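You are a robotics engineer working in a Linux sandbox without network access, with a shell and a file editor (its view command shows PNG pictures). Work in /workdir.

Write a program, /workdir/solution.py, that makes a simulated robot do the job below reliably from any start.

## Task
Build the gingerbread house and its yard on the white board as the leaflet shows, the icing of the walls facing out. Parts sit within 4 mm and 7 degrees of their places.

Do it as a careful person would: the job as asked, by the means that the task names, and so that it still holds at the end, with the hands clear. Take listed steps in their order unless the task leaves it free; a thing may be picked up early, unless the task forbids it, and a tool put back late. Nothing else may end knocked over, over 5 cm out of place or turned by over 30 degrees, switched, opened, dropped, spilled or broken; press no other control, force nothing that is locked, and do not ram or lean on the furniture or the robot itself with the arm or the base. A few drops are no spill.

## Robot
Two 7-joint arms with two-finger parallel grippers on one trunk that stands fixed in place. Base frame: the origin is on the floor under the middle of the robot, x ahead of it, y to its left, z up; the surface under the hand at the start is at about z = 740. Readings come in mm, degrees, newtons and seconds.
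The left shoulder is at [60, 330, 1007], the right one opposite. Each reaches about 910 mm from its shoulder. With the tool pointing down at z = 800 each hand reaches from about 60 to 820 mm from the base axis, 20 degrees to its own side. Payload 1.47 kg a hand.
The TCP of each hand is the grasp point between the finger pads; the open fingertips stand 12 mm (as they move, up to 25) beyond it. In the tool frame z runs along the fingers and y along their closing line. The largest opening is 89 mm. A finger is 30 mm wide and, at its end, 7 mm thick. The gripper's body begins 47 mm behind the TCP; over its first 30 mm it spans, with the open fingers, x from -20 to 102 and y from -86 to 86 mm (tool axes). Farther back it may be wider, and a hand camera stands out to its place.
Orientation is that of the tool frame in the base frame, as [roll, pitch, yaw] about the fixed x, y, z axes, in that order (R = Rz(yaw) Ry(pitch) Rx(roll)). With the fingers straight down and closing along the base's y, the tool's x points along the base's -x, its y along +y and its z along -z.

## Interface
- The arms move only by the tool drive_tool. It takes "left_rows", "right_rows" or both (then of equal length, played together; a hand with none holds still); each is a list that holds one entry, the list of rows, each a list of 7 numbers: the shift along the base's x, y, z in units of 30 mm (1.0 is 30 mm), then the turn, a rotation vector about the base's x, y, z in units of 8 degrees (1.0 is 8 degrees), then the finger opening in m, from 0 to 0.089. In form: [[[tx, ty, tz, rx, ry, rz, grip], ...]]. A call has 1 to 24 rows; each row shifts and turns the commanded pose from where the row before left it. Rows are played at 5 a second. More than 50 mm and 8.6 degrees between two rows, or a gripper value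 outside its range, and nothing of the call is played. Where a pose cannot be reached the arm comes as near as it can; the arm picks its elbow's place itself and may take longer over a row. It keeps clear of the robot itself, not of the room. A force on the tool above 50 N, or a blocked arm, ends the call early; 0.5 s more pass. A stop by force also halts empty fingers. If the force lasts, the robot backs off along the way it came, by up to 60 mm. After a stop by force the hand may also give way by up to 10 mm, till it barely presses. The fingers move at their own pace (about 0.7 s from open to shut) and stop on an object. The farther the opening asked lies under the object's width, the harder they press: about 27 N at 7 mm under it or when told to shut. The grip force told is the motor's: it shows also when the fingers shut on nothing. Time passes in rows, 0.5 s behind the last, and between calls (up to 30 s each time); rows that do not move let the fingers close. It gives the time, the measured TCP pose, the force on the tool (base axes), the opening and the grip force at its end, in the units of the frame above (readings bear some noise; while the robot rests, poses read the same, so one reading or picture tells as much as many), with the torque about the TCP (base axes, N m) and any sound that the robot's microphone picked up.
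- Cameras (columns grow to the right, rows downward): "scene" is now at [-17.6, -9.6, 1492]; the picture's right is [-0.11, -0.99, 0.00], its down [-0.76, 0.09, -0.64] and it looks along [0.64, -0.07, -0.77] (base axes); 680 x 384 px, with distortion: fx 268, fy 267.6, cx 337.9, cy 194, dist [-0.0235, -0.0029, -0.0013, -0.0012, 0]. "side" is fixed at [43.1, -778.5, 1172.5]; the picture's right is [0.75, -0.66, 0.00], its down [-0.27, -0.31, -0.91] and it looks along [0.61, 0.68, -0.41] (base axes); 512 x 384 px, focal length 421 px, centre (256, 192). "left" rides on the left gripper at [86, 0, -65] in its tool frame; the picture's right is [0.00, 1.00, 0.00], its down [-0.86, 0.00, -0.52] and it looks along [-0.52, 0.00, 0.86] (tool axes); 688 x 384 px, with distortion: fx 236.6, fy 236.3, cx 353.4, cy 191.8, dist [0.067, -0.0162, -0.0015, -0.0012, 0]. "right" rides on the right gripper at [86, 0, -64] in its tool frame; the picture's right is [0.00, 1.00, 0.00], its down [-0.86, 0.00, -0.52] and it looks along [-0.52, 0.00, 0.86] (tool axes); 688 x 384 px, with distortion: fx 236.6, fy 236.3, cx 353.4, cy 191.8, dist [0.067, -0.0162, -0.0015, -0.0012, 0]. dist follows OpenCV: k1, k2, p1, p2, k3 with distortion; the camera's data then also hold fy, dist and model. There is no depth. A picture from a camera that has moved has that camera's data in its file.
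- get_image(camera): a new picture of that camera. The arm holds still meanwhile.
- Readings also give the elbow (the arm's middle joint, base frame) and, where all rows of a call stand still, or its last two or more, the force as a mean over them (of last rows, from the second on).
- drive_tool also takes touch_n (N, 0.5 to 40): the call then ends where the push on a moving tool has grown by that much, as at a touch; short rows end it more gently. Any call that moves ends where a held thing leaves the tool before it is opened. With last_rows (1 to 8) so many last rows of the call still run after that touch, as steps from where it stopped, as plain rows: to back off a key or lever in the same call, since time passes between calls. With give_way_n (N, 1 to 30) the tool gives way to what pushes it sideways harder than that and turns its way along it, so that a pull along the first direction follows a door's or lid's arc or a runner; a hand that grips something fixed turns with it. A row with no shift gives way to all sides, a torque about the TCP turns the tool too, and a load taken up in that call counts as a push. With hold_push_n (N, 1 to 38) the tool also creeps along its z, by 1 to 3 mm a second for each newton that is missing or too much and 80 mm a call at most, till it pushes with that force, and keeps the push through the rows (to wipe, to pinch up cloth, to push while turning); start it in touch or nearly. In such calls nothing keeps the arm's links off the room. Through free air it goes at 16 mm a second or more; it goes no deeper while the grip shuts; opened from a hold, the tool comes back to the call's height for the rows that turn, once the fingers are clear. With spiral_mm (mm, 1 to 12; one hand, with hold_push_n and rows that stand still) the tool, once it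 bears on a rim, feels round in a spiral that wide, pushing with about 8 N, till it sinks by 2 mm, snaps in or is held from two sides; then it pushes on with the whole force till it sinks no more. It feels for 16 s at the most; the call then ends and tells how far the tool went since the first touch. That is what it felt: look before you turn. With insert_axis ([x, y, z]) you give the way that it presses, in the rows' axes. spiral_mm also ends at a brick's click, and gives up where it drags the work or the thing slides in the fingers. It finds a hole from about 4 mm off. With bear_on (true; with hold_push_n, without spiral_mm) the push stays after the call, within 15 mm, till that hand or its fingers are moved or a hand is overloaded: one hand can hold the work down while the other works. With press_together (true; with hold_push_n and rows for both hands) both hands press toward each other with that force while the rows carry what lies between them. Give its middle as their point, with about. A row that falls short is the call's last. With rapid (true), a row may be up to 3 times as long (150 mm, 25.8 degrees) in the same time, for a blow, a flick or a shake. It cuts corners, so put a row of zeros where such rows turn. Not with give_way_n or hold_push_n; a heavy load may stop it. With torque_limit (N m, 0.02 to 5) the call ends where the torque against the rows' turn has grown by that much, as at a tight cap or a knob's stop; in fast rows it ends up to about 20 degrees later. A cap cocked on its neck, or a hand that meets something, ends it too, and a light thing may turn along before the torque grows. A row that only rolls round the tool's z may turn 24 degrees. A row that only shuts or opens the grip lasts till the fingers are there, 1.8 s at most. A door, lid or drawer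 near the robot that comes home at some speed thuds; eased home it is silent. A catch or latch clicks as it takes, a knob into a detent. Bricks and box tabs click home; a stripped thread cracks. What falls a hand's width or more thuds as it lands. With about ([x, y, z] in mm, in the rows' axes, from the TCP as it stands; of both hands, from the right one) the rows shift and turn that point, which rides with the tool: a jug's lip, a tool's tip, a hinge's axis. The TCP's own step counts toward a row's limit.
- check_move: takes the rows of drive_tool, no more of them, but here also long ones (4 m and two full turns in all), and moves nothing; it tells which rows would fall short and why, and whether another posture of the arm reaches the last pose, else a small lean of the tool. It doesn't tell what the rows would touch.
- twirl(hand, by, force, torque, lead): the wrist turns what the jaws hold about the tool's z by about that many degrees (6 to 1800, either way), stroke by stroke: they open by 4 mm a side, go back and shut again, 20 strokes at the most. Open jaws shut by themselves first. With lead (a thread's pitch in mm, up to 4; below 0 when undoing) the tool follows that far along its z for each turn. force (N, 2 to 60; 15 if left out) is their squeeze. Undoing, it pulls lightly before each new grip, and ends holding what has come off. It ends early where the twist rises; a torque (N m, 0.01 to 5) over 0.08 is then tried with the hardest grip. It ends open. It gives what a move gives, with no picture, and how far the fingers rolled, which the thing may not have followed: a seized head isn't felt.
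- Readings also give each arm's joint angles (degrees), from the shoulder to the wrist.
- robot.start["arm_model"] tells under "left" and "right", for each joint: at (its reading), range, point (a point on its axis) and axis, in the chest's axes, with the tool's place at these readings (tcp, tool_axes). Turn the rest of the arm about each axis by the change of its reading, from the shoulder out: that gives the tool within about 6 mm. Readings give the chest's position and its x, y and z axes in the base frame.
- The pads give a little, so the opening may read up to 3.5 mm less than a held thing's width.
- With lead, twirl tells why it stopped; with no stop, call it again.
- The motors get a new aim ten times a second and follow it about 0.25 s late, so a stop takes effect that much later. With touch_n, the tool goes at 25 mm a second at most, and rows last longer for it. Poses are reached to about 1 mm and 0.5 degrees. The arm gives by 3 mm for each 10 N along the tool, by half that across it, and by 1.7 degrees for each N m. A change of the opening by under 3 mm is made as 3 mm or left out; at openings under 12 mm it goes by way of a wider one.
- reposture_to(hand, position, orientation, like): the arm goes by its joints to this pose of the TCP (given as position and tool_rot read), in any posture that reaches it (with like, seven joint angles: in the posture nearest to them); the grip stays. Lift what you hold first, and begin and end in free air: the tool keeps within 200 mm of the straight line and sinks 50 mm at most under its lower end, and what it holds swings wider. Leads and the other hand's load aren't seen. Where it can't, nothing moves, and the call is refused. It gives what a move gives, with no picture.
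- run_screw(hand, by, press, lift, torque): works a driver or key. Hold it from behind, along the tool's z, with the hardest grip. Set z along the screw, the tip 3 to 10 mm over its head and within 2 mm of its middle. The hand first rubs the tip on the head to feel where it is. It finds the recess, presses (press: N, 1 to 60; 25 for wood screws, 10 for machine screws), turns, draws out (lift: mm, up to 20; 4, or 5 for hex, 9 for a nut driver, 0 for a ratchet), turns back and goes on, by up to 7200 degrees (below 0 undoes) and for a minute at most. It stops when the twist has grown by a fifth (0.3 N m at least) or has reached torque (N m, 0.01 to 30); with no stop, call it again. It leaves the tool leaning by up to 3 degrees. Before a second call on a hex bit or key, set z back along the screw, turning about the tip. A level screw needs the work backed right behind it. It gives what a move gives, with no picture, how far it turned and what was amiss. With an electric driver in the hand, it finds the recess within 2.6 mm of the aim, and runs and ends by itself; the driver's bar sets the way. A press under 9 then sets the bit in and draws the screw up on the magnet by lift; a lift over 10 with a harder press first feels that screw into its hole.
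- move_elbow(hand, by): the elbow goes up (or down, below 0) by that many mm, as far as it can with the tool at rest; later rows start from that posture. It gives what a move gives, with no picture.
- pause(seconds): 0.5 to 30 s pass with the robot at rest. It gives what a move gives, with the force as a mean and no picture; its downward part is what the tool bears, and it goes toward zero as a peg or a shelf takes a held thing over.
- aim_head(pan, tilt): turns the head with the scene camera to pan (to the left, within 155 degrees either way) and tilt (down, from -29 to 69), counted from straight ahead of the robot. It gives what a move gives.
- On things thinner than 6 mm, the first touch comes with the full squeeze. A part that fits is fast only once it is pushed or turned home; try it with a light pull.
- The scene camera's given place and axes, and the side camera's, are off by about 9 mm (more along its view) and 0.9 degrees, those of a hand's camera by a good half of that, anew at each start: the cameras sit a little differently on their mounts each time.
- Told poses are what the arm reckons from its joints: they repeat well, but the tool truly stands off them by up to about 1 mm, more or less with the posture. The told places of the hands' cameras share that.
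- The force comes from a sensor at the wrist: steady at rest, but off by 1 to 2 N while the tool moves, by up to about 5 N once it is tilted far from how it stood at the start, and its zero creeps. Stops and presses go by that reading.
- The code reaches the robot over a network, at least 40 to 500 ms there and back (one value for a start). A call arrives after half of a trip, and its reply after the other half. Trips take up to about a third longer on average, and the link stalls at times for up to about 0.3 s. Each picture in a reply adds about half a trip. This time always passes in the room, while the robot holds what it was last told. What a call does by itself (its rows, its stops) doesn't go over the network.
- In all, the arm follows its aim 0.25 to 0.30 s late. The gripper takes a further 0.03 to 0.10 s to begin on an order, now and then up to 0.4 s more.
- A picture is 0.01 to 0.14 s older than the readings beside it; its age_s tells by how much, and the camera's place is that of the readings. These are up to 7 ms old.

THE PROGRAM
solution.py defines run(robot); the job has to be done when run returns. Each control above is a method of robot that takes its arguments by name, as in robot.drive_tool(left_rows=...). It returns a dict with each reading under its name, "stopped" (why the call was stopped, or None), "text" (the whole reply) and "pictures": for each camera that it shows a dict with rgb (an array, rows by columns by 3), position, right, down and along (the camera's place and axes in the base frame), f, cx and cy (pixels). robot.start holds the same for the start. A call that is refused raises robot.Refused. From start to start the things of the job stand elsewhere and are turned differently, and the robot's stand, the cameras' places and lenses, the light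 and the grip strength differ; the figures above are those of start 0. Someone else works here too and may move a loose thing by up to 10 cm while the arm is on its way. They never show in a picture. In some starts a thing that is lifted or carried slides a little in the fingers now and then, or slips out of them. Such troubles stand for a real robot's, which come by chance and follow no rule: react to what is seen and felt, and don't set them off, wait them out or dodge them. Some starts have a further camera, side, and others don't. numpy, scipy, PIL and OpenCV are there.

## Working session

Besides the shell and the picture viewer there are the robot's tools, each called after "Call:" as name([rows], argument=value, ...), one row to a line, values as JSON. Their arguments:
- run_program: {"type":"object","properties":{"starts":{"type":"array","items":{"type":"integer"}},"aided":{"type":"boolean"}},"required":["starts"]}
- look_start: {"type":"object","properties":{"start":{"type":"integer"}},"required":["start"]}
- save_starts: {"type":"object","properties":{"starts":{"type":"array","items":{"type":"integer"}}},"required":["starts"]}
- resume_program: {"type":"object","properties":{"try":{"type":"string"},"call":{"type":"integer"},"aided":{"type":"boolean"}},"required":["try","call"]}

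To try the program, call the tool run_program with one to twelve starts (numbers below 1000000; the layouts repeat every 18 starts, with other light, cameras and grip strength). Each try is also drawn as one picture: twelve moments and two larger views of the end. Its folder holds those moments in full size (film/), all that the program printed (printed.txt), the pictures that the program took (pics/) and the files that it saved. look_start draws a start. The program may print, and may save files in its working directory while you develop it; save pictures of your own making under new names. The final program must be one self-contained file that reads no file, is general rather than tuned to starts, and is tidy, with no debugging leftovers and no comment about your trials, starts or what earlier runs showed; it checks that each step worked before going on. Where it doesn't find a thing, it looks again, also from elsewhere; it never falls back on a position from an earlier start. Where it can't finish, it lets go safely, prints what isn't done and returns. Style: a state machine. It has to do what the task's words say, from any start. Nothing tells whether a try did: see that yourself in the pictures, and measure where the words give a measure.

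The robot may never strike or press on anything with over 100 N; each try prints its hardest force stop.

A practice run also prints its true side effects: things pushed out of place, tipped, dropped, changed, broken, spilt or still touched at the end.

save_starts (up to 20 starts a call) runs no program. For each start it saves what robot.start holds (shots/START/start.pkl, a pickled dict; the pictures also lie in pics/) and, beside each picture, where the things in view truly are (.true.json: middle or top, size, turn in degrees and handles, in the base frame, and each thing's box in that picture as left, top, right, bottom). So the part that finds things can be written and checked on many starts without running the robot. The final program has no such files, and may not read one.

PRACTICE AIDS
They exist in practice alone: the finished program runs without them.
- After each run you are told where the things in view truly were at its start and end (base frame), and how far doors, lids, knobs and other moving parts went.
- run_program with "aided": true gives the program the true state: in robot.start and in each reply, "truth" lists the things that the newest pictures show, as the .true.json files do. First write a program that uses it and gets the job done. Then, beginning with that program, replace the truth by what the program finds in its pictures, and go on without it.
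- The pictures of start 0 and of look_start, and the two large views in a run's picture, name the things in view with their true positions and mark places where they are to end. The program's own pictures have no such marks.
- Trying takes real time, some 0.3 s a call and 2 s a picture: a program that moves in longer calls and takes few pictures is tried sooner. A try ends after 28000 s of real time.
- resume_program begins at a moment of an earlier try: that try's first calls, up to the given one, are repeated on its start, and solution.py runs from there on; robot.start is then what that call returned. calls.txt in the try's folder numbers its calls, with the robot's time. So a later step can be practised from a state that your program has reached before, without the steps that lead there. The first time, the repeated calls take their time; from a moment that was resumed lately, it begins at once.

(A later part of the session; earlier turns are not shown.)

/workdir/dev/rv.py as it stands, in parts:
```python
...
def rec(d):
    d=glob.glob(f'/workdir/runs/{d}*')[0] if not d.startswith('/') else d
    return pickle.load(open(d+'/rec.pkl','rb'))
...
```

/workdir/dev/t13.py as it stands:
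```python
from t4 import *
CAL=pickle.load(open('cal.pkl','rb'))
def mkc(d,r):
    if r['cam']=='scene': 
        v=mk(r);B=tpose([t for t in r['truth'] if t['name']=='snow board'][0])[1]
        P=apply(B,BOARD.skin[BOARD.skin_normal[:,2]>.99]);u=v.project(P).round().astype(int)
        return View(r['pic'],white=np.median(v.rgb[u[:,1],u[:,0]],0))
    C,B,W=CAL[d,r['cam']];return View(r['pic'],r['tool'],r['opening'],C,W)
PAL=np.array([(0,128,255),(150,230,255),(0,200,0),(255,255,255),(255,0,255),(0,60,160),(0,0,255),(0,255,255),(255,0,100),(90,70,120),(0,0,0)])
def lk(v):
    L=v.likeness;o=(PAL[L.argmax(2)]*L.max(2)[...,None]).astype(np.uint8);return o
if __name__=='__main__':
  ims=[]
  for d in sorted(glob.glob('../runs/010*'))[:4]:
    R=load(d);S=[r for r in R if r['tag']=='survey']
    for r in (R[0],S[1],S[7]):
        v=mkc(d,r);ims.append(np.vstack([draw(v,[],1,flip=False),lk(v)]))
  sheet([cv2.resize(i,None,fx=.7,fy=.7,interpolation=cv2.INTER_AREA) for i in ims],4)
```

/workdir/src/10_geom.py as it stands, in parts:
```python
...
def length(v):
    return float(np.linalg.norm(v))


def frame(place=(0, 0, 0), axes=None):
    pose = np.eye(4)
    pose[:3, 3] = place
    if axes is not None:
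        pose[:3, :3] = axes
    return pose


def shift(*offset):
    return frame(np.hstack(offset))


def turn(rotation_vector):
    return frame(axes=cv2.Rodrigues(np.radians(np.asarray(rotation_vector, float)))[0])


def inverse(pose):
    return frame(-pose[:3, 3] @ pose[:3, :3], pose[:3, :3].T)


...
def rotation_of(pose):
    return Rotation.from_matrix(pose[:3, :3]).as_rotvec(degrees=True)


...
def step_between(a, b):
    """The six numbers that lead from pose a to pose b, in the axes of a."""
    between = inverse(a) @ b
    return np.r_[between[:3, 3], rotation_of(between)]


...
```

```bash
cd /workdir && cat src/60_eyes.py src/70_job.py dev/hooks.py
```

```text
# ------------------------------------------------------------------ keeping track of things


def white_of(view, board):
    """The colour that the board's top has in a picture."""
    _, u, v = view.faces(BOARD, board, [])
    return np.percentile(view.rgb[v, u], 60, axis=0)


def rested(pose, height):
    return shift(pose[0, 3], pose[1, 3], height) @ turn(Z * bearing(pose[:3, 0]))


def convincing(sighting):
    return sighting.support > 0.5 and sighting.colour > 0.2 and sighting.samples > 25


class Eyes:
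    """Brings the table's beliefs into line with pictures."""

    def __init__(self, table):
        self.table = table

    def model(self, carrier):
        """The shape by which the board or a rack is recognised, and the bodies that may hide it."""
        shape, members = (BOARD, [carrier]) if carrier.shape is BOARD else self.table.load(carrier)
        return shape, self.table.bodies(*members, *self.table.trays)

    def discover(self, carrier, view):
        """Finds the board or a rack anywhere in the scene camera's picture."""
        shape, bodies = self.model(carrier)
        height = TABLE + BOARD_THICKNESS if shape is BOARD else RACK_TOP
        poses = guesses(shape, [view], [shift(0, 0, height)], count=60000)
        found = search(shape, poses[poses[:, 1, 0] < -0.4], [view], (12, 12, 6, 0.5, 0.5, 4), bodies)
        if found.support > 0.55:
            carrier.put(rested(found.pose, height))
        return found.support > 0.55

    def discover_leaflet(self, view):
        behind = shift(self.table.board.pose[:2, 3] + (220, 0), TABLE) @ turn(Z * -90)
        found = search(LEAFLET, behind @ scatter((90, 70, 0, 0, 0, 12), 15000), [view], (12, 12, 1, 0.3, 0.3, 4))
        if found.support > 0.55:
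            self.table.leaflet.put(rested(found.pose, TABLE))
        return found.support > 0.55

    def follow(self, carrier, views, astray=0.0):
        """Measures the board or a rack anew; astray is how far it may be from where it was."""
        shape, bodies = self.model(carrier)
        start = rested(carrier.pose, TABLE + BOARD_THICKNESS if shape is BOARD else RACK_TOP)
        if astray:
            poses = start @ scatter((astray, astray, 0, 0, 0, 1 + astray / 6), int(200 * astray))
            start = rested(search(shape, poses, views, (7, 7, 2, 0.2, 0.2, 2.5), bodies, tries=2).pose, start[2, 3])
        found = fit(shape, start, views, (3, 3, 1, 0.15, 0.15, 1), bodies, reaches=(7, 4, 2.5, 2))
        good = found.support > (0.72 if shape is BOARD else 0.58) and found.samples > 100
        if good:
            carrier.put(found.pose)
        return good

    def recognise(self, part, views):
        """Whether a part is about where it is believed to be; if so, it is measured anew."""
        if part.carrier is not None and not self.follow(part.carrier, views):
            return False
        bodies = self.table.bodies(part)
        if part.seat is not None and part.seat.entry:
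            found = sight(part.shape, part.pose, views, (0.7, 0.5, 0.7, 1.5, 1.0, 1.0), bodies, part.pose, (5, 3, 2))
        else:
            found = sight(part.shape, part.pose, views, (4, 4, 0.8, 0.4, 0.4, 4), bodies, reaches=(8, 5, 3, 2))
        if convincing(found):
            part.put(found.pose, part.carrier)
        return convincing(found)

    def in_hand(self, part, view):
        """Whether a part shows in the fingers; if so, how it sits there is measured anew."""
        tool, bodies = part.carrier.pose, self.table.bodies(part)
        found = sight(part.shape, part.pose, [view], (1.5, 0.5, 1.5, 0.5, 1.5, 0.5), bodies, tool, (6, 4, 2.5, 2))
        if convincing(found):
            part.put(found.pose, part.carrier)
        return convincing(found)

    def spot(self, part, views):
        """Looks for a loose part that stands on the table or on a tray."""
        shape, bodies = part.shape, self.table.bodies(part)
        known = [body for body in bodies if body[0] is LEAFLET or body[0] in HOLDS]
        poses = guesses(shape, views, [shift(0, 0, TABLE), shift(0, 0, TRAY_FLOOR)], known, 12000)
        found = search(shape, poses, views, (4, 4, 2, 0.3, 0.3, 6), bodies)
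        if found.pose is not None and shape is ROOF:
            about = found.pose @ shift(shape.middle)
            twin = about @ turn(Z * 180) @ inverse(about) @ found.pose
            found = max(found, sight(shape, twin, views, (3, 3, 2, 0.3, 0.3, 3), bodies), key=merit)
        if convincing(found):
            part.put(rested(found.pose, self.table.floor(found.pose[:3, 3])))
        return convincing(found)


# ------------------------------------------------------------------ the job

State = enum.Enum('State', 'ORIENT CALIBRATE SURVEY CHOOSE SEEK PLAN APPROACH GRASP CARRY INSERT RELEASE CHECK '
                           'FINISH DONE')
# Offsets along and across a part to try when it lands on the rim of its seat.
FEELING = [(0, 0), (0, 0), (0, 1.3), (0, -1.3), (1.8, 0), (-1.8, 0), (1.5, 2), (-1.5, -2), (-1.5, 2), (1.5, -2)]


class Builder:
    """The state machine. Each state is a method of the same name that returns the next state."""

    def __init__(self, robot):
        self.robot, self.table = robot, Table()
        self.arms = [Arm(robot, side) for side in ('left', 'right')]
        self.eyes = Eyes(self.table)
        self.scene_correction, self.scene_white = np.eye(4), (1, 1, 1)
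        self.views, self.part, self.job = [], None, None
        self.tries = collections.Counter()

    def again(self, what, most):
        """Counts a try at something; tells whether it is still allowed."""
        self.tries[what, self.part] += 1
        return self.tries[what, self.part] <= most

    def travel(self, arm, goal, load=None):
        """Takes a hand through free air to a goal, with the other hand out of its way."""
        for other in self.arms:
            if other is not arm and goal is not arm.home:
                self.park(other)
        route = plan_route(arm, goal, Obstacles(self.table.bodies(load)), max(arm.grip, arm.opening), load)
        return route is not None and arm.move(*route)

    def park(self, arm):
        if max(apart(arm.pose, arm.home)) > 15:
            if self.table.board.pose is not None:
                self.travel(arm, arm.home)
            arm.reposture(arm.home)

    def overview(self):
        for arm in self.arms[::-1]:
            self.park(arm)
        picture = self.robot.get_image(camera='scene')['pictures']['scene']
        return View(picture, correction=self.scene_correction, white=self.scene_white)

    def look_at(self, spot, distance, count, arm=None):
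        """Pictures of a spot from several sides."""
        arm, views = arm or min(self.arms, key=lambda arm: length(spot - arm.shoulder)), []
        arm.grip = 20.0
        for pose in viewpoints(arm, spot, distance, Obstacles(self.table.bodies())):
            if len(views) < count and self.travel(arm, pose):
                views.append(arm.look())
        return views

    def orient(self):
        """Finds the board, the racks and the leaflet roughly, from the head."""
        table, view = self.table, self.overview()
        if self.eyes.discover(table.board, view):
            if self.scene_white == (1, 1, 1):
                self.scene_white = tuple(white_of(view, table.board.pose))
                view = self.overview()
            if all([self.eyes.discover(rack, view) for rack in table.racks]) and self.eyes.discover_leaflet(view):
                return State.CALIBRATE
        return State.FINISH

    def calibrate(self):
        """Learns from the board how the cameras really sit."""
        board = self.table.board
        for arm in self.arms:
            arm.correction, arm.white = np.eye(4), (1, 1, 1)
            views, fits = [], []
            for view in self.look_at(board.pose[:3, 3], 140, 6, arm):
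                poses = board.pose @ scatter((14, 14, 10, 0, 0, 2.5), 2500)
                pose = search(BOARD, poses, [view], (9, 9, 9, 0.5, 0.5, 2), tries=3).pose
                found = fit(BOARD, pose, [view], (5, 5, 5, 2, 2, 2), pivot=pose)
                if found.support > 0.8:
                    views.append(view)
                    fits.append(found)
            correction, pose, misfits = calibrate(views, fits) if len(views) > 3 else (None, None, [np.inf])
            if max(misfits) > 5:
                return State.ORIENT if self.again('calibrate', 3) else State.FINISH
            arm.correction = correction
            arm.white = np.mean([white_of(view, found.pose) for view, found in zip(views, fits)], 0)
            board.put(pose)
        return State.SURVEY

    def survey(self):
        """Measures the racks and finds the loose parts."""
        table, scene = self.table, self.overview()
        seen = search(BOARD, table.board.pose @ scatter((14, 14, 5, 0, 0, 1), 2000), [scene], (8, 8, 4, 0.4, 0.4, 1)).pose
        scene.pose = table.board.pose @ inverse(seen) @ scene.pose
        self.scene_correction = inverse(scene.told) @ scene.pose
        self.eyes.discover_leaflet(scene)
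        views = [scene]
        for rack in table.racks:
            close = self.look_at(apply(rack.pose, (0, -70, 0)), 210, 3)
            if not close or not self.eyes.follow(rack, close, 14):
                return State.ORIENT if self.again('survey', 2) else State.FINISH
            views += close
        for part in table.parts:
            if part.pose is None:
                self.eyes.spot(part, views)
        left, right = [part for part in table.parts if part.shape is ROOF]
        if left.pose is not None and right.pose is not None and left.pose[1, 3] < right.pose[1, 3]:
            left.local, right.local = right.local, left.local
        return State.CHOOSE

    def choose(self):
        self.part = next((part for part in self.table.parts if not part.done), None)
        return State.FINISH if self.part is None else State.SEEK if self.part.pose is None else State.PLAN

    def seek(self):
        part = self.part
        if not self.again('seek', 2):
            return State.FINISH
        if part.seat is not None:
            views = self.look_at(part.pose[:3, 3], 170, 3)
            if self.eyes.follow(part.carrier, views, 40) and self.eyes.recognise(part, views):
                return State.CHOOSE
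        elif self.eyes.spot(part, [self.overview()]):
            return State.CHOOSE
        return State.SEEK

    def plan(self):
        part = self.part
        self.job = plan_transfer(self.arms, part.shape, part.pose, part.way_out(), part.goal,
                                 Obstacles(self.table.bodies(part)))
        return State.APPROACH if self.job and self.again('plan', 10) else State.FINISH

    def approach(self):
        """Goes to just before the grasp and makes sure that the part is there."""
        part, job, arm = self.part, self.job, self.job.arm
        arm.grip, planned = open_for(job.width), part.pose
        if not self.travel(arm, planned @ job.pick_turn @ job.grasp @ shift(0, 0, -job.back)):
            return State.SEEK
        if not self.eyes.recognise(part, [arm.look()]):
            return State.SEEK
        return State.GRASP if max(apart(planned, part.pose)) < 4 else State.PLAN

    def grasp(self):
        part, job, arm = self.part, self.job, self.job.arm
        tool, way_out = part.pose @ job.pick_turn @ job.grasp, part.way_out()
        before = tool @ shift(0, 0, -job.back)
        if arm.settle(before) and arm.move(tool, stride=3, touch_n=4) and arm.settle(tool, touch_n=4):
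            arm.set_grip(shut_for(job.width))
            if -4 < arm.opening - job.width < 2:
                part.carrier, part.local, part.seat = arm, inverse(job.grasp), None
                arm.move(shift(way_out) @ arm.pose, stride=5, touch_n=12)
                self.eyes.in_hand(part, arm.look())
                return State.CARRY
            arm.set_grip(open_for(job.width))
        arm.move(before, stride=10)
        return State.SEEK

    def holding(self):
        return not self.job.arm.opening < self.job.width - 4.5

    def tool_at(self, height, along=0.0, across=0.0):
        """The tool's pose that holds the part so high over its seat."""
        return self.job.seat.pose @ shift(along, across, height) @ self.job.place_turn @ inverse(self.part.local)

    def lost(self):
        self.part.put(self.part.pose)
        return State.SEEK

    def carry(self):
        """Takes the part to just over its seat and measures both there."""
        part, seat, arm = self.part, self.job.seat, self.job.arm
        if not self.again('carry', 12):
            return State.FINISH
        hover = self.tool_at(seat.entry + HOVER)
        arrived = self.travel(arm, hover, part)
        if not self.holding():
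            return self.lost()
        view = arm.look()
        self.eyes.in_hand(part, view)
        if not arrived or not (self.eyes.follow(seat.carrier, [view]) or self.eyes.follow(seat.carrier, [view], 50)):
            return State.CARRY
        return State.INSERT if max(apart(hover, self.tool_at(seat.entry + HOVER))) < 5 else State.CARRY

    def insert(self):
        """Lowers the part by touch until it bears on the bottom of its seat."""
        part, seat, arm = self.part, self.job.seat, self.job.arm
        self.again('insert', len(FEELING))
        offset = FEELING[(self.tries['insert', part] - 1) % len(FEELING)]
        axis = seat.pose[:3, 2]
        arm.settle(self.tool_at(seat.entry + HOVER - 3, *offset), touch_n=4)
        free = arm.force
        for push in range(4):
            height = (part.pose - seat.pose)[:3, 3] @ axis
            sideways = np.cross(axis, np.cross(arm.force - free, axis))
            relief = 0.12 * sideways if push else np.zeros(3)
            arm.move(shift(relief) @ arm.pose, shift(relief - axis * (height + 4)) @ arm.pose, stride=1.4, touch_n=3.5)
            if not self.holding():
                return self.lost()
            reached = (part.pose - seat.pose)[:3, 3] @ axis
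            if reached < 2.5:
                return State.RELEASE
            if push and reached > height - 0.7:
                break
        arm.move(self.tool_at(seat.entry + HOVER, *offset), stride=4, touch_n=15)
        return State.CARRY

    def release(self):
        part, job, arm = self.part, self.job, self.job.arm
        arm.set_grip(open_for(job.width))
        part.seat = job.seat
        part.put(job.seat.pose @ job.place_turn, job.seat.carrier)
        arm.move(arm.pose @ shift(0, 0, -job.back), stride=5, touch_n=6)
        return State.CHECK

    def check(self):
        self.eyes.recognise(self.part, [self.job.arm.look()])
        return State.CHOOSE

    def finish(self):
        for arm in self.arms:
            if not any(part.carrier is arm for part in self.table.parts):
                self.park(arm)
        missing = [part.name for part in self.table.parts if not part.done]
        print('Not in place: ' + ', '.join(missing) if missing else 'The house and its yard are built.')
        return State.DONE


def run(robot):
    builder, state = Builder(robot), State.ORIENT
    while state is not State.DONE:
        state = getattr(builder, state.name.lower())()


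# ================= development hooks (not part of the final program)
import pickle, time, traceback
np.set_printoptions(suppress=True, precision=1, linewidth=200)
_L = open('log.txt', 'w'); _G = dict(t=0, truth=None, calls=0, b=None, rec=[], state='', pics=0)
_NAMES = {BOARD: 'board', GABLE: 'gable', WALL: 'wall', ROOF: 'roof', CHIMNEY: 'chimney', FENCE: 'fence', LOWER_TREE: 'lower', UPPER_TREE: 'upper', CANE: 'cane', LEAFLET: 'leaflet', HOUSE_RACK: 'hrack', YARD_RACK: 'yrack', **{s: c.name.lower() for c, s in GUMDROPS.items()}}
_SH = {'snow board': BOARD, 'door gable': GABLE, 'window gable': GABLE, 'gingerbread wall': WALL, 'gingerbread roof': ROOF, 'biscuit chimney': CHIMNEY, 'biscuit fence': FENCE, 'tree lower half': LOWER_TREE, 'tree upper half': UPPER_TREE, 'candy cane': CANE}
def log(*a): print(*a, file=_L, flush=True)
def _err(shape, pose):
    c = [t for t in _G['truth'] or [] if _SH.get(t['name']) is shape]
    if not c or pose is None: return ''
    m = apply(pose, shape.middle); t = min(c, key=lambda t: length(m - t['centre']))
    return f"err{(m - t['centre']) @ pose[:3, :3]} tilt {angle_between(Z, pose[:3, 2]):.0f}/{t['tilt']}"
class _Spy:
    def __init__(s, r): s.r = r; s.start = r.start; s.Refused = r.Refused
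    def __getattr__(s, n):
        f = getattr(s.r, n)
        def g(**k):
            r = f(**k); _G['calls'] += 1; _G['t'] = r.get('time', _G['t'])
            if n == 'get_image':
                _G['pics'] += 1
                if 'truth' in r: _G['truth'] = r['truth']
            elif r.get('stopped') and _G['state'] != 'insert': log('      STOP', n, str(r['stopped'])[:110])
            for line in r.get('text', '').split('\n'):
                if 'sound' in line.lower() or 'heard' in line.lower(): log('      SOUND', line[:120])
            return r
        return g
def _wrap(cls, name, after):
    f = getattr(cls, name)
    def g(self, *a, **k):
        r = f(self, *a, **k); after(self, r, *a, **k); return r
    setattr(cls, name, g)
def _moved(arm, ok, *goals, **k):
    if _G['state'] == 'insert' and k.get('stride') == 1.4:
        b = _G['b']; log('      push', step_between(b.job.seat.pose @ b.job.place_turn, b.part.pose), 'F', arm.force @ b.job.seat.pose[:3, :3], 'op', arm.opening, 'touch' if arm.stopped else '')
    elif not ok: log('      move failed', arm.side, step_between(goals[-1], arm.pose), 'F', arm.force, 'J', arm.joints.round(), 'spare', round(float(arm.spare_reach(goals[-1]))))
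_wrap(Arm, 'move', _moved)
_wrap(Arm, 'set_grip', lambda arm, r, o: log(f'      grip {o:.1f} -> {arm.opening} {arm.squeeze} N F', arm.force))
_view0 = View.__init__
def _view(self, picture, tool=None, opening=0.0, correction=np.eye(4), white=(1, 1, 1)):
    _view0(self, picture, tool, opening, correction, white); self.n = len(_G['rec'])
    _G['rec'].append(dict(pic={**picture, 'rgb': cv2.imencode('.png', picture['rgb'])[1]}, tool=tool, opening=opening, correction=correction, white=white, truth=_G['truth'], state=_G['state'], part=getattr(_G['b'].part, 'name', ''), fits=[], bodies=[(_NAMES[s], p) for s, p in _G['b'].table.bodies() if s in _NAMES]))
View.__init__ = _view
_depth = [0]
def _spy(name):
    f = globals()[name]
    def g(shape, pose, views, *a, **k):
        _depth[0] += 1
        try: r = f(shape, pose, views, *a, **k)
        finally: _depth[0] -= 1
        if not _depth[0] and r.pose is not None:
            nm = _NAMES.get(shape, 'rack')
            for v in views: _G['rec'][v.n]['fits'].append((nm, r.pose))
            if _G['state'] != 'calibrate': log(f"    {name} {nm} v{[v.n for v in views]} s{r.support:.2f} c{getattr(r, 'colour', 0):.2f} n{r.samples:.0f}", step_between(pose, r.pose) if name != 'search' else r.pose[:3, 3], _err(shape, r.pose))
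        return r
    globals()[name] = g
for _n in ('fit', 'sight', 'search'): _spy(_n)
_cal0 = calibrate
def calibrate(v, f):
    r = _cal0(v, f); log('    calibrate', len(v), step_between(np.eye(4), r[0]), r[2], _err(BOARD, r[1])); return r
_route0 = plan_route
def plan_route(arm, goal, *a, **k):
    r = _route0(arm, goal, *a, **k)
    if r is None: log('      NO ROUTE', arm.side, arm.split(arm.pose), arm.split(goal))
    return r
def _state(name):
    f = getattr(Builder, name)
    def g(self):
        _G['b'] = self; _G['state'] = name; t = time.process_time()
        if name != 'choose': log(f"{_G['t']:.0f}s #{_G['calls']} {name.upper()}", getattr(self.part, 'name', '') if name in ('plan', 'seek') else '')
        r = f(self)
        if name == 'plan' and self.job:
            j = self.job; log(f'    {j.arm.side} cost {j.cost:.1f} w{j.width} to {j.seat.name} grasp', j.grasp[:3, 3], j.grasp[:3, 2], 'cam', j.grasp[:3, 0], f'cpu {time.process_time() - t:.1f}')
        return r
    setattr(Builder, name, g)
for _s in State:
    if _s is not State.DONE: _state(_s.name.lower())
_run0 = run
def run(robot):
    try: _run0(_Spy(robot))
    except Exception: log(traceback.format_exc()); print(traceback.format_exc()[-700:])
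    log(f"END {_G['t']:.0f}s calls {_G['calls']} pics {_G['pics']} cpu {time.process_time():.0f}")
    pickle.dump(_G['rec'], open('rec.pkl', 'wb'))
```

```bash
cd /workdir && cat dev/lib.py dev/rv.py dev/t18.py dev/t20.py dev/t21.py; ls dev runs shots; nproc; free -g
```

```text
import glob,pickle,json,os,time,sys
for _f in sorted(glob.glob('/workdir/src/*.py')): exec(compile(open(_f).read(),_f,'exec'))
np.set_printoptions(suppress=True,precision=2,linewidth=170)
def picfile(p):
    p=p.replace('.png','');d=json.load(open(p+'.json'));d['rgb']=cv2.imread(p+'.png')[:,:,::-1].copy();return d
def draw(view,items,scale=2,bodies=None,gain=1.0,crop=None,flip=True,label=''):
    im=cv2.resize(np.clip(view.rgb[:,:,::-1]*gain,0,255).astype(np.uint8),None,fx=scale,fy=scale,interpolation=cv2.INTER_CUBIC);allp=[]
    for k,(sh,T) in enumerate(items):
        s=view.outline(sh,T,[b for b in (items if bodies is None else bodies) if b[1] is not T])
        uv=(view.project(apply(T,sh.edge[s]))+.5)*scale-.5;allp+=list(uv)
        for u in uv: cv2.circle(im,(int(u[0]*16),int(u[1]*16)),10,(255,255,0),-1,cv2.LINE_AA,4)
    if crop and len(allp):
        c=(np.min(allp,0)+np.max(allp,0))/2;im=cv2.getRectSubPix(im,crop,(float(round(c[0]))+.5,float(round(c[1]))+.5))
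    elif crop: im=im[:crop[1],:crop[0]]
    if flip: im=im[::-1,::-1].copy()
    if label: cv2.putText(im,label,(3,14),0,.5,(0,255,255),1)
    return im
def sheet(ims,cols,out='/workdir/pics/t.png'):
    h=max(i.shape[0] for i in ims);w=max(i.shape[1] for i in ims);o=np.zeros((-(-len(ims)//cols)*h,cols*w,3),np.uint8)
    for k,i in enumerate(ims): o[k//cols*h:k//cols*h+i.shape[0],k%cols*w:k%cols*w+i.shape[1]]=i
    cv2.imwrite(out,o)
SH={'snow board':BOARD,'door gable':GABLE,'window gable':GABLE,'gingerbread wall':WALL,'gingerbread roof':ROOF,'biscuit chimney':CHIMNEY,'biscuit fence':FENCE,'tree lower half':LOWER_TREE,'tree upper half':UPPER_TREE,'candy cane':CANE}
def tpose(t):
    sh=SH[t['name']];return sh,shift(t['centre'])@turn(Z*t['yaw'])@shift(-sh.middle)
from lib import *
NM={'board':BOARD,'gable':GABLE,'wall':WALL,'roof':ROOF,'chimney':CHIMNEY,'fence':FENCE,'lower':LOWER_TREE,'upper':UPPER_TREE,'cane':CANE,'leaflet':LEAFLET,'hrack':HOUSE_RACK,'yrack':YARD_RACK,**{c.name.lower():s for c,s in GUMDROPS.items()}}
def rec(d):
    d=glob.glob(f'/workdir/runs/{d}*')[0] if not d.startswith('/') else d
    return pickle.load(open(d+'/rec.pkl','rb'))
def vw(r): return View({**r['pic'],'rgb':cv2.imdecode(r['pic']['rgb'],1)},r['tool'],r['opening'],r['correction'],r['white'])
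def show(r,scale=1.4,label='',crop=None,only=None):
    v=vw(r);items=[(NM[n],p) for n,p in r['fits'] if n in NM and (only is None or n in only)]
    return draw(v,items,scale,gain=1.15,flip=r['tool'] is not None,label=label+' '+r['state']+' '+r['part'],crop=crop)
if __name__=='__main__':
    R=rec(sys.argv[1]);ids=list(map(int,sys.argv[2:]))
    sheet([show(R[i],1.4 if len(ids)<7 else .93,str(i)) for i in ids],2 if len(ids)<7 else 3)
from lay import *
W=pickle.load(open('worlds.pkl','rb'))
def table(n):
    tb=Table();b,l,rs,ps=W[n];tb.board.put(b);tb.leaflet.put(l)
    for r,p in zip(tb.racks,rs): r.put(p)
    for q,p in zip(tb.parts,ps):
        if p is not None: q.put(p)
    return tb
def lean(T): return round(angle_between(-Z,T[:3,2]))
if __name__=='__main__':
  for n in map(int,sys.argv[1:]):
    tb=table(n);arms=[Arm(FakeRobot(n),s) for s in('left','right')];out=[];t=time.time()
    for p in tb.parts:
        o=Obstacles(tb.bodies(p));pl=plan_transfer(arms,p.shape,p.pose,p.way_out(),p.goal,o)
        nm=''.join(w[0] for w in p.name.split())
        if pl is None: out.append(f'{nm}:NONE'+str(p.pose[:2,3].round()))
        else:
            a=p.pose@pl.pick_turn@pl.grasp;b=p.goal.pose@pl.place_turn@pl.grasp
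            out.append(f'{nm}:{pl.arm.side[0]}{pl.cost:.0f}({lean(a)},{lean(b)})'+(f'w{pl.width:.0f}' if pl.width>28 else ''))
        p.put(p.goal.pose,tb.board);p.seat=p.goal
    print(n,round(time.time()-t),' '.join(out),flush=True)
from rv import *
R=rec('011')
def squashed(shape,local,k):
    S=np.linalg.inv(local)@np.diag([1,k,1,1])@local
    return Shape([(c,moved(f,S)) for c,f in shape.solids],1.5)
for i,n,g in ((22,'gable',(0,0,75.9,1)),(23,'gable',(0,0,75.9,1)),(31,'wall',(0,0,50.7,-1)),(32,'wall',(0,0,50.7,-1)),(35,'wall',(0,0,50.7,1)),(36,'wall',(0,0,50.7,1)),(45,'roof',(-3.1,0,33,-1)),(46,'roof',(-3.1,0,33,-1))):
    r=R[i];v=vw(r);local=inverse(frame(g[:3],np.diag([g[3],-g[3],-1.])));p=r['tool']@local;out=[]
    for k in (.7,.75,.8,.85,.88,.9,.92,.95,1):
        sh=squashed(NM[n],local,k);f=fit(sh,p,[v],(1.5,1,1.5,.5,1.5,.5),[],r['tool'],(6,4,2.5,2));out.append((f.support,k,step_between(r['tool'],f.pose@inverse(local))))
    b=max(out,key=lambda o:o[0]);print(i,n,r['opening'],[round(o[0],2) for o in out],b[1],b[2])
from t13 import *
def pads(o): return Shape([(Colour.OTHER,loft(*[np.insert(ol,0,x,axis=1) for x in span])) for span,ol in [((-15.5,15.5),cv2.convexHull(np.float32(rectangle(s*(o/2+3.5),fingertip(o)-19.5,7,39)))[:,0].astype(float)) for s in(-1,1)]],1.0)
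ims=[];A=[]
for d in sorted(glob.glob('../runs/010*'))+['../runs/009_start51']:
  R=load(d)
  for h in('left','right'):
    C,B,W=CAL[d,h];o=[]
    for r in [r for r in R if r['cam']==h]:
        v=View(r['pic'],None,0,C,W);sh=pads(r['opening']);f=fit(sh,r['tool'],[v],(2,2,2,0,0,0),[(finger_shape(round(r['opening'])),r['tool']@shift(0,0,-1))][:0],r['tool'],(6,4,2.5,2));o.append(np.r_[step_between(r['tool'],f.pose)[:3],f.support,r['opening']])
        if len(ims)<8 and len(o) in(4,6): ims.append(draw(v,[(sh,f.pose)],4 if len(o)==6 else 1.6,crop=(480,480),gain=2))
    o=np.array(o);w=o[:,4]>50;print(d[-2:],h[0],'open',o[w,:4].mean(0),o[w,:3].std(0),'narrow',np.median(o[~w,:4],0),o[~w,:3].std(0))
sheet(ims,4)
dev:
a.txt
b.txt
base.py
base2.py
cal.pkl
cal0.py
ex1.py
ex2.py
ex3.py
ex4.py
geo.py
hooks.py
lay.py
lib.py
m8.npy
mont.py
rv.py
t1.py
t10.py
t11.py
t12.py
t13.py
t14.py
t15.py
t16.py
t17.py
t18.py
t19.py
t2.py
t20.py
t21.py
t3.py
t4.py
t5.py
t6.py
t7.py
t8.py
t9.py
worlds.pkl

runs:
002_start1
003_start2
004_start9
005_start8
006_start3
007_start19
007_start20
007_start23
007_start24
007_start25
007_start26
007_start28
007_start29
007_start30
007_start34
009_start51
010_start36
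010_start37
010_start39
010_start42
010_start43
010_start45
010_start46
010_start48
010_start49
011_start2

shots:
0
1
10
11
12
13
14
15
16
17
2
3
4
5
6
7
8
9
2
               total        used        free      shared  buff/cache   available
Mem:               3           0           3           0           0           3
Swap:              0           0           0
```

View /workdir/start0/pics/000_scene.png

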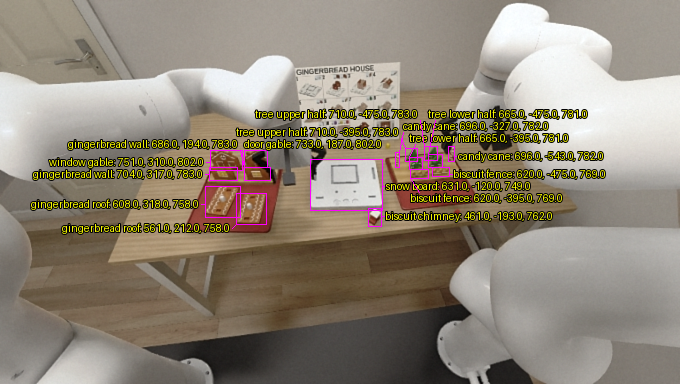

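```bash
cd /workdir && ls runs/011_start2 runs/011_start2/film pics | head -80; cat runs/011_start2/log.txt | cut -c1-200 | head -150
```

```text
pics:
a.png
all0.png
all1.png
b.png
c.png
t.png
t10.png
t16.png
t9.png
u.png

runs/011_start2:
calls.txt
film
film.png
log.txt
pics
printed.txt
rec.pkl
solution.py

runs/011_start2/film:
00_0s.png
01_13s.png
02_40s.png
03_69s.png
04_110s.png
05_142s.png
06_172s.png
07_220s.png
08_279s.png
09_355s.png
10_445s.png
11_541s.png
0s #0 ORIENT 
    search board v[0] s0.91 c0.99 n180 [597.5  19.3 762.8] err[-6.8  8.2  4.7] tilt 0/0
    search rack v[1] s0.79 c0.56 n173 [665.1 367.5 773.2] 
    search rack v[1] s0.78 c0.27 n237 [ 622.8 -277.3  762.5] 
    search leaflet v[1] s0.80 c0.88 n70 [828.7  25.4 741.9] 
7s #4 CALIBRATE 
    calibrate 6 [-6.2  0.8 -0.8 -0.1 -0.1  0.2] [2.5 2.  2.7 1.7 1.8 1.1] err[0.  1.7 1. ] tilt 0/0
    calibrate 6 [ 2.1 -1.9 -1.1 -0.  -0.  -0.1] [2.  1.  1.5 0.8 0.5 1.6] err[ 1.7  0.4 -0.5] tilt 0/0
51s #30 SURVEY 
    search board v[14] s0.91 c0.99 n179 [598.5  19.4 761.4] err[-6.8  9.1  3.3] tilt 0/0
    search leaflet v[14] s0.86 c0.88 n71 [816.   14.9 740.6] 
    search rack v[15, 16, 17] s0.73 c0.55 n1139 [666.6 364.6 760.7] 
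    fit rack v[15, 16, 17] s0.72 c0.00 n1136 [-0.   0.1 -0.2 -0.6 -0.  -0. ] 
    search rack v[18, 19, 20] s0.61 c0.31 n1720 [ 614.6 -285.9  760.4] 
    fit rack v[18, 19, 20] s0.61 c0.00 n1724 [-0.  -0.1 -0.6  0.2  0.1 -0. ] 
    search roof v[14, 15, 16, 17, 18, 19, 20] s0.86 c0.64 n762 [507.7 350.  744. ] err[-0.9  1.1 -1. ] tilt 0/0
    sight roof v[14, 15, 16, 17, 18, 19, 20] s0.73 c0.60 n747 [-0.1 -0.   0.2 -0.1 -0.   0. ] err[ 0.9 -1.1 -0.9] tilt 0/0
    search roof v[14, 15, 16, 17, 18, 19, 20] s0.86 c0.62 n847 [554.4 458.4 744.4] err[-1.2  0.9 -0.6] tilt 0/0
    sight roof v[14, 15, 16, 17, 18, 19, 20] s0.75 c0.58 n848 [-0.  -0.   0.   0.1  0.2  0. ] err[ 1.2 -0.9 -0.6] tilt 0/0
    search chimney v[14, 15, 16, 17, 18, 19, 20] s0.79 c0.79 n197 [ 742.7 -343.1  735.8] err[-3.7  1.2 -3.7] tilt 1/0
    search red v[14, 15, 16, 17, 18, 19, 20] s0.70 c0.30 n139 [ 755.2 -264.1  736.5] 
    search yellow v[14, 15, 16, 17, 18, 19, 20] s0.76 c0.70 n193 [ 463.5 -354.5  743.4] 
    search purple v[14, 15, 16, 17, 18, 19, 20] s0.78 c0.74 n141 [ 408.4 -342.8  737.2] 
83s #47 PLAN door gable
    left cost 1.5 w7.0 to door gable grasp [ 0.   0.  75.9] [ 0.  0. -1.] cam [1. 0. 0.] cpu 0.3
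83s #47 APPROACH 
    fit rack v[21] s0.72 c0.00 n290 [ 0.6  0.5  0.9  0.1 -0.   0.2] 
    sight gable v[21] s0.69 c0.99 n124 [-0.1 -0.4 -0.2 -0.2 -0.1  0. ] err[-1.1  0.4  1.2] tilt 0/0
108s #51 GRASP 
      grip 0.0 -> 5.6 26.8 N F [ 0.  -0.2 -0.1]
    sight gable v[22] s0.74 c0.91 n148 [-0.9  1.4  0.1 -0.3 -0.3  0.1] err[-1.4  1.4 -0.5] tilt 1/0
122s #61 CARRY 
    sight gable v[23] s0.72 c0.80 n152 [ 0.8  1.3 -0.3  1.  -1.1  0.1] err[-0.8  2.1 -1.3] tilt 2/0
    fit board v[23] s0.93 c0.00 n353 [-1.6  1.3  0.9  0.   0.   0.1] err[0.  1.6 0.9] tilt 0/0
125s #63 INSERT 
      push [ 1.   0.9  0.1  0.1 -0.4  0.4] F [-0.1 -0.2  0.6] op 5.6 touch
132s #67 RELEASE 
      grip 19.0 -> 18.9 0.1 N F [-0.1  0.1  0. ]
137s #69 CHECK 
    fit board v[24] s0.92 c0.00 n361 [ 0.1  0.   1.  -0.   0.1  0. ] err[0.1 1.6 1. ] tilt 0/0
    sight gable v[24] s0.69 c0.96 n169 [ 0.4 -0.   0.2  0.2 -0.3  0.7] err[-0.3  1.5 -0.4] tilt 0/0
137s #70 PLAN window gable
    left cost 1.6 w7.0 to window gable grasp [ 5.   0.  65.5] [-0.2  0.  -1. ] cam [-1.   0.   0.2] cpu 0.1
137s #70 APPROACH 
    fit rack v[25] s0.77 c0.00 n237 [-1.5  0.3  0.6  0.3  0.2  0. ] 
    sight gable v[25] s0.73 c0.95 n140 [ 0.5 -0.1  0.   0.  -0.3 -0.1] err[-1.6  0.4  1.5] tilt 0/0
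142s #72 GRASP 
      grip 0.0 -> 5.6 26.4 N F [-0.5 -0.3  0.6]
    sight gable v[26] s0.69 c0.88 n115 [-2.   0.  -1.2 -0.2  2.   1. ] err[-2.   0.  -1.2] tilt 2/0
157s #83 CARRY 
    sight gable v[27] s0.55 c0.97 n111 [ 1.2  0.3 -0.3  1.2 -0.1 -0.2] err[-1.8 -1.5  0.3] tilt 1/2
    fit board v[27] s0.83 c0.00 n236 [-0.1  0.3  1.2  0.1  0.   0.1] err[0.  2.  1.2] tilt 0/0
163s #85 INSERT 
      push [-1.8  0.9  5.9  0.   0.4 -0.2] F [-0.3  0.8 -0.6] op 5.6 touch
      push [-1.8  0.8  5.9  0.1  0.4  0. ] F [-0.4  0.  -0.5] op 5.3 touch
172s #91 CARRY 
    sight gable v[28] s0.62 c0.98 n110 [ 3.8  0.1 -0.2  0.3 -1.4  0.3] err[ 1.2 -0.9 -1.4] tilt 2/2
    fit board v[28] s0.85 c0.00 n218 [-0.   0.1  1.1  0.1  0.  -0.1] err[-0.1  1.   1. ] tilt 0/0
173s #93 INSERT 
      push [-0.1  1.2 -0.9  0.4  0.   0. ] F [ 0.4  0.3 -0.6] op 5.3 touch
179s #96 RELEASE 
      grip 19.0 -> 18.9 0.1 N F [ 0.3  0.1 -0.8]
184s #98 CHECK 
    fit board v[29] s0.86 c0.00 n337 [ 0.1 -0.1  1.   0.   0.  -0. ] err[-0.   0.9  1. ] tilt 0/0
    sight gable v[29] s0.61 c0.79 n144 [-0.8  0.1  0.5  0.2  0.5  0.2] err[ 0.6 -1.9  0.2] tilt 1/0
184s #99 PLAN left wall
    left cost 1.2 w7 to left wall grasp [ 0.   0.  50.7] [ 0.  0. -1.] cam [-1.  0.  0.] cpu 0.7
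184s #99 APPROACH 
    fit rack v[30] s0.79 c0.00 n199 [-0.5 -0.6  1.4  0.   0.1  0. ] 
    sight wall v[30] s0.86 c0.95 n91 [-0.2  0.4 -0.4  0.3  0.3  0.1] err[-2.3  1.2  1.1] tilt 0/0
190s #101 GRASP 
      grip 0.0 -> 6.5 27.2 N F [0.1 0.  0.1]
    sight wall v[31] s0.76 c0.81 n106 [-0.2 -1.   1.9 -0.5 -1.2 -0.6] err[-2.2 -1.   2.6] tilt 1/0
202s #111 CARRY 
    sight wall v[32] s0.83 c0.82 n109 [ 1.6  0.2 -2.7  0.6  0.3  0.7] err[-0.6 -1.3  1.1] tilt 1/1
    fit board v[32] s0.88 c0.00 n410 [-0.4 -0.5  0.9  0.  -0.1 -0. ] err[-0.4  0.4  0.9] tilt 0/0
206s #113 INSERT 
      push [ 0.  -0.7 11.3  0.  -0.3  0.1] F [ 0.   0.6 -0.4] op 6.5 touch
      push [-0.9 -0.5  0.6  0.  -0.3  0.1] F [ 0.3 -0.   0.7] op 6.5 touch
224s #120 RELEASE 
      grip 19.0 -> 18.9 0.0 N F [0.2 0.  0. ]
229s #122 CHECK 
    fit board v[33] s0.79 c0.00 n421 [-0.1  0.6  1.  -0.1 -0.1 -0. ] err[-0.5  1.   1. ] tilt 0/0
    sight wall v[33] s0.86 c1.00 n111 [-0.   1.  -0.   1.   0.1  0.1] err[-0.6 -0.5 -0.1] tilt 1/0
229s #123 PLAN right wall
    left cost 1.7 w7 to right wall grasp [ 0.   0.  50.7] [ 0.  0. -1.] cam [1. 0. 0.] cpu 0.1
229s #123 APPROACH 
    fit rack v[34] s0.80 c0.00 n191 [ 2.4  0.   2.8 -0.3 -0.  -0.1] 
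    sight wall v[34] s0.88 c0.96 n90 [ 0.5 -0.1 -0.9 -0.3 -0.6  0. ] err[0.1 0.4 2. ] tilt 1/0
233s #125 GRASP 
      grip 0.0 -> 5.9 26.9 N F [0.2 0.  0.1]
    sight wall v[35] s0.87 c0.83 n113 [-2.1  1.6 -1.7  0.1  0.9 -0.2] err[-0.7  1.7  0.1] tilt 0/1
243s #133 CARRY 
    sight wall v[36] s0.83 c0.82 n113 [2.  0.3 0.4 0.5 0.1 0.1] err[1.8 1.9 0.8] tilt 0/0
    fit board v[36] s0.84 c0.00 n390 [ 0.2 -0.2  1.  -0.   0.1  0.1] err[-0.3  0.8  1. ] tilt 0/0
248s #135 INSERT 
      push [ 1.2 -0.3 12.1  0.1 -0.2 -0.2] F [-0.1  0.1  0.5] op 5.9 touch
      push [ 1.3 -0.4 12.1  0.1 -0.2 -0.2] F [-0.2  0.1  0.6] op 5.9 touch
270s #143 CARRY 
    sight wall v[37] s0.79 c0.81 n113 [-0.7 -0.8 -0.8 -0.8  0.2  0.3] err[0.5 1.1 0.3] tilt 1/1
    fit board v[37] s0.89 c0.00 n384 [-0.2  0.   1.   0.   0.   0. ] err[-0.6  0.9  1. ] tilt 0/0
271s #145 INSERT 
      push [1.  0.8 3.5 0.  0.1 0. ] F [0.  0.  0.7] op 5.9 touch
      push [0.9 0.8 3.5 0.  0.1 0. ] F [-0.1 -0.1  0.6] op 5.9 touch
294s #153 CARRY 
    sight wall v[38] s0.78 c0.79 n112 [ 1.4  0.4 -0.9  0.1  0.4 -0.2] err[2.1 2.  2. ] tilt 0/0
    fit board v[38] s0.88 c0.00 n396 [ 0.3  0.   0.8 -0.  -0.   0.1] err[-0.3  0.9  0.8] tilt 0/0
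295s #155 INSERT 
      push [ 0.9  0.6  2.9 -0.4 -0.  -0.2] F [-0.  -0.2  0.5] op 5.9 touch
      push [ 0.8  0.7  2.9 -0.4 -0.  -0.2] F [-0.2  0.   0.5] op 5.9 touch
318s #163 CARRY 
    sight wall v[39] s0.82 c0.78 n112 [ 0.2  0.2 -1.2  0.6 -0.8 -0.2] err[2.2 1.7 1.3] tilt 1/1
    fit board v[39] s0.87 c0.00 n401 [ 0.2  0.1  0.9  0.   0.  -0.1] err[-0.1  1.   0.9] tilt 0/0
319s #165 INSERT 
      push [-0.  -0.7 12.3  0.4  0.3 -0.3] F [-0.1  0.   0.6] op 5.9 touch
      push [-0.5 -1.2 11.9  0.3  0.1 -0.3] F [-0.1  0.   0.5] op 5.9 touch
341s #173 CARRY 
    sight wall v[40] s0.75 c0.88 n112 [-1.1 -1.  -0.6 -0.9  0.2  0.4] err[ 0.7  1.2 -0. ] tilt 1/1
    fit board v[40] s0.86 c0.00 n385 [-0.1  0.   0.8 -0.  -0.   0.1] err[-0.3  1.   0.8] tilt 0/0
341s #175 INSERT 
      push [ 2.3 -1.1 12.  -0.2 -0.3  0.3] F [-0.2  0.1  0.7] op 5.9 touch
      push [ 2.4 -1.2 12.  -0.3 -0.3  0.3] F [-0.  -0.2  0.5] op 5.9 touch
363s #183 CARRY 
    sight wall v[41] s0.83 c0.89 n111 [ 0.1  0.6 -0.1  0.5 -0.1 -0.1] err[1.2 2.1 0.9] tilt 1/1
    fit board v[41] s0.86 c0.00 n393 [-0.1 -0.4  0.9 -0.   0.  -0. ] err[-0.3  0.6  0.9] tilt 0/0
364s #185 INSERT 
      push [-1.1 -1.  11.1 -0.1  0.2  0.1] F [-0.1  0.   0.2] op 5.9 touch
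      push [-1.  -0.7 11.1 -0.1  0.1  0.1] F [-0.  -0.1  0.3] op 5.9 touch
385s #193 CARRY 
    sight wall v[42] s0.80 c0.86 n112 [ 0.9  0.7  1.1  0.5 -0.1 -0.2] err[1.8 2.5 0.5] tilt 1/0
    fit board v[42] s0.85 c0.00 n399 [-0.   0.5  1.2  0.   0.   0. ] err[-0.4  1.1  1.2] tilt 0/0
386s #195 INSERT 
      push [ 1.   1.6  1.4  0.4 -0.3 -0.2] F [-0.2  0.1  0.6] op 5.9 touch
403s #201 RELEASE 
      grip 19.0 -> 18.9 0.1 N F [0.  0.  0.2]
407s #203 CHECK 
    fit board v[43] s0.82 c0.00 n370 [-0.1 -0.3  0.8 -0.  -0.1  0. ] err[-0.4  0.8  0.8] tilt 0/0
    sight wall v[43] s0.86 c1.00 n96 [-0.1  1.3 -0.2  0.6 -0.4  0.2] err[ 0.8  1.9 -0.4] tilt 1/0
407s #204 PLAN left roof
    left cost 5.5 w17 to left roof grasp [-3.1  0.  33. ] [ 0.  0. -1.] cam [-1.  0.  0.] cpu 0.4
407s #204 APPROACH 
    sight roof v[44] s0.84 c0.82 n280 [ 0.4 -0.6  0.1 -0.1  0.1  0. ] err[-0.9  0.3  0.1] tilt 0/0
412s #206 GRASP 
      grip 10.0 -> 15.5 16.1 N F [ 0.1 -0.1 -0.2]
    sight roof v[45] s0.53 c0.65 n354 [ 2.7  0.9 -2.9  0.  -1.5 -0.2] err[ 0.6  1.2 -2.5] tilt 1/0
423s #216 CARRY 
    sight roof v[46] s0.60 c0.68 n351 [ 3.2  1.4 -2.4  1.  -1.5  0.7] err[ 2.2  2.2 -5. ] tilt 34/37
    fit board v[46] s0.92 c0.00 n304 [ 0.7  0.   1.4 -0.   0.  -0.2] err[0.3 0.8 1.4] tilt 0/0
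430s #219 INSERT 
      push [-0.4 -0.2  6.7  0.   0.  -0. ] F [ 3.  -0.9 -2.6] op 15.5 touch
```

```bash
cd /workdir && sed -n 60,68p runs/011_start2/calls.txt | cut -c1-160; sed -n 150,200p runs/011_start2/log.txt | cut -c1-170 | grep -v "^ *fit board" | head -30; cd dev; python - <<'E'
from rv import *
R=rec('011')
for i in (23,46):
    r=R[i];print(i,r['tool'],[(n,p) for n,p in r['fits']])
E
```

```text
60 121.8 s drive_tool
61 121.8 s get_image
62 125.3 s drive_tool
63 125.4 s get_image
64 126.4 s drive_tool
65 127.2 s drive_tool
66 128.0 s drive_tool
67 132.2 s drive_tool
68 133.4 s drive_tool
      push [-0.4 -0.2  6.7  0.   0.  -0. ] F [ 3.  -0.9 -2.6] op 15.5 touch
      push [-0.2 -1.2  6.4  0.1  0.   0. ] F [ 2.7 -0.8 -1.8] op 15.5 touch
438s #225 CARRY 
    sight roof v[47] s0.59 c0.70 n352 [ 0.1  0.4 -0.   0.7 -2.1 -0.1] err[ 2.8  2.5 -4.7] tilt 33/36
439s #227 INSERT 
      push [-0.5 -0.7  6.5  0.4  0.1  0.2] F [ 2.9 -1.2 -2.6] op 15.5 touch
      push [-0.1 -0.5  5.9  0.4  0.1  0.2] F [ 3.3 -0.9 -2. ] op 15.5 touch
448s #233 CARRY 
    sight roof v[48] s0.59 c0.71 n348 [-0.2  0.1  0.1  0.5  0.3 -0. ] err[ 2.5  2.7 -4.4] tilt 36/38
449s #235 INSERT 
      push [ 0.1  1.4  6.5 -0.2  0.  -0.1] F [ 3.1 -0.9 -2.4] op 15.5 touch
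      push [ 0.2  1.   6.3 -0.2 -0.1 -0.1] F [ 2.8 -0.8 -1.8] op 15.5 touch
457s #241 CARRY 
    sight roof v[49] s0.60 c0.70 n348 [-0.2  0.4  0.   0.8  0.6 -0.1] err[ 2.   2.8 -4.7] tilt 36/38
458s #243 INSERT 
      push [-0.6 -3.2  6.9 -0.2  0.1  0. ] F [ 2.9 -0.7 -0.7] op 15.5 touch
      push [-0.6 -2.7  6.8 -0.1  0.1  0. ] F [ 2.9 -0.6 -1.4] op 15.5 touch
467s #249 CARRY 
    sight roof v[50] s0.60 c0.71 n350 [ 0.3 -0.3  0.1  0.4  0.3 -0.2] err[ 2.8  2.8 -4.7] tilt 35/38
467s #251 INSERT 
      push [ 1.2  0.3  6.9  0.2  0.3 -0.3] F [ 3.1 -0.9 -2.3] op 15.5 touch
      push [ 1.1 -0.2  6.8  0.2  0.3 -0.3] F [ 2.9 -0.8 -2.3] op 15.5 touch
476s #257 CARRY 
    sight roof v[51] s0.60 c0.71 n348 [-0.1  0.4  0.   0.5  0.6 -0.1] err[ 2.4  1.9 -4.5] tilt 35/38
477s #259 INSERT 
      push [-2.1 -0.6  6.9  0.  -0.   0.3] F [ 3.1 -1.  -2.2] op 15.5 touch
      push [-2.  -1.   6.9  0.  -0.   0.3] F [ 2.8 -0.9 -1.6] op 15.5 touch
485s #265 CARRY 
    sight roof v[52] s0.60 c0.71 n348 [ 0.4 -0.2 -0.1  0.2 -0.  -0.1] err[ 2.1  2.5 -5.1] tilt 36/38
486s #267 INSERT 
23 [[  0.07  -1.     0.01 584.  ]
 [ -1.    -0.07   0.     7.4 ]
 [  0.    -0.01  -1.   843.4 ]
 [  0.     0.     0.     1.  ]] [('gable', array([[  0.07,   1.  ,  -0.02, 587.13],
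       [ -1.  ,   0.07,   0.02,   7.74],
       [  0.02,   0.02,   1.  , 767.27],
       [  0.  ,   0.  ,   0.  ,   1.  ]])), ('board', array([[  0.07,   1.  ,  -0.  , 591.64],
       [ -1.  ,   0.07,  -0.  ,  12.07],
       [ -0.  ,   0.  ,   1.  , 758.95],
       [  0.  ,   0.  ,   0.  ,   1.  ]]))]
46 [[  0.06  -1.     0.05 627.6 ]
 [ -0.8   -0.08  -0.6   70.9 ]
 [  0.6    0.    -0.8  883.9 ]
 [  0.     0.     0.     1.  ]] [('roof', array([[ -0.08,  -1.  ,  -0.02, 626.52],
       [  0.83,  -0.08,   0.55,  55.16],
       [ -0.55,   0.02,   0.83, 847.88],
       [  0.  ,   0.  ,   0.  ,   1.  ]])), ('board', array([[  0.07,   1.  ,   0.  , 591.82],
       [ -1.  ,   0.07,  -0.  ,  11.77],
       [ -0.  ,  -0.  ,   1.  , 759.35],
       [  0.  ,   0.  ,   0.  ,   1.  ]]))]
```

```bash
cd /workdir && cat src/10_geom.py > solution.py && cat >> solution.py <<'E'
np.set_printoptions(suppress=True, precision=2, linewidth=200)
class A:
    def __init__(s, robot):
        s.r = robot; s.read(robot.drive_tool(left_rows=[[[0,0,0,0,0,0,0.0]]]))
    def read(s, r):
        s.pose = frame(r['left_position'], Rotation.from_euler('xyz', r['left_tool_rot'], degrees=True).as_matrix()); s.F = np.array(r['left_ft_force']); s.T=np.array(r['left_wrist_torque']); s.stop = r['stopped']; s.rep = r
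    def go(s, goal, n=1, **o):
        d = np.r_[(goal - s.pose)[:3, 3] / 30, rotation_of(goal @ inverse(s.pose)) / 8] / n
        s.read(s.r.drive_tool(left_rows=[[[float(v) for v in d] + [0.0]] * n], **o))
def run(robot):
    a = A(robot); axes = turn(Z * -86)[:3, :3]
    B = frame((591.64, 12.07, 758.0), axes) @ shift(0, -5, -12 + 75.9)
    G = turn(X * 180)
    def at(h, x=0, y=0): return B @ shift(x, y, h) @ G
    def rel(): return step_between(B, a.pose @ inverse(G))
    def settle(g, n=2):
        for i in range(4):
            a.go(g, n); n = 1
            if length((g - a.pose)[:3, 3]) < .25: break
        return i + 1
    print('settle', settle(at(60), 6), rel())
    a.go(at(15), 20); print('long', rel()); print('settle', settle(at(60), 6), rel())
    a.go(at(15), 20, touch_n=4); print('long touch', rel())
    print('settle', settle(at(30), 6), rel())
    for h in (26, 22, 18, 15): a.go(at(h), 2); print('step', h, rel())
    for y in (-2.6, -1.8, -1, 0, 1, 1.8, 2.6):
        k = settle(at(15, 0, y), 5); r0 = rel()
        a.go(at(-4, 0, y), 14, touch_n=3.5); print('y', y, k, r0[:3], '->', rel()[:3], a.F @ axes)
        if rel()[2] > 4 or y == 0:
            for i in range(4):
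                a.go(shift(0, 0, -2.5) @ a.pose, 2); print('    press', rel(), a.F @ axes, a.T @ axes)
        if y == 0:
            a.go(shift(0, 0, 1.5) @ a.pose, 2); p = a.pose
            for d in (2.5, -2.5): a.go(shift(axes[:, 1] * d) @ p, 2); print('    side', rel(), a.F @ axes); a.go(p, 2)
        a.go(shift(0, 0, 16 - rel()[2]) @ a.pose, 6)
    for y in (2.8, -2.8):
        settle(at(15, 0, y), 5); a.go(at(-4, 0, y), 14, touch_n=3.5); print('y', y, rel()[:3]); t = a.rep['time']
        a.go(a.pose, 3, hold_push_n=6, spiral_mm=4, insert_axis=[0, 0, -1]); print('   spiral', rel(), a.F @ axes, a.rep['time'] - t, a.rep['text'][:330])
        a.go(shift(0, 0, 16 - rel()[2]) @ a.pose, 6)
E
```

```text
(no output)
```

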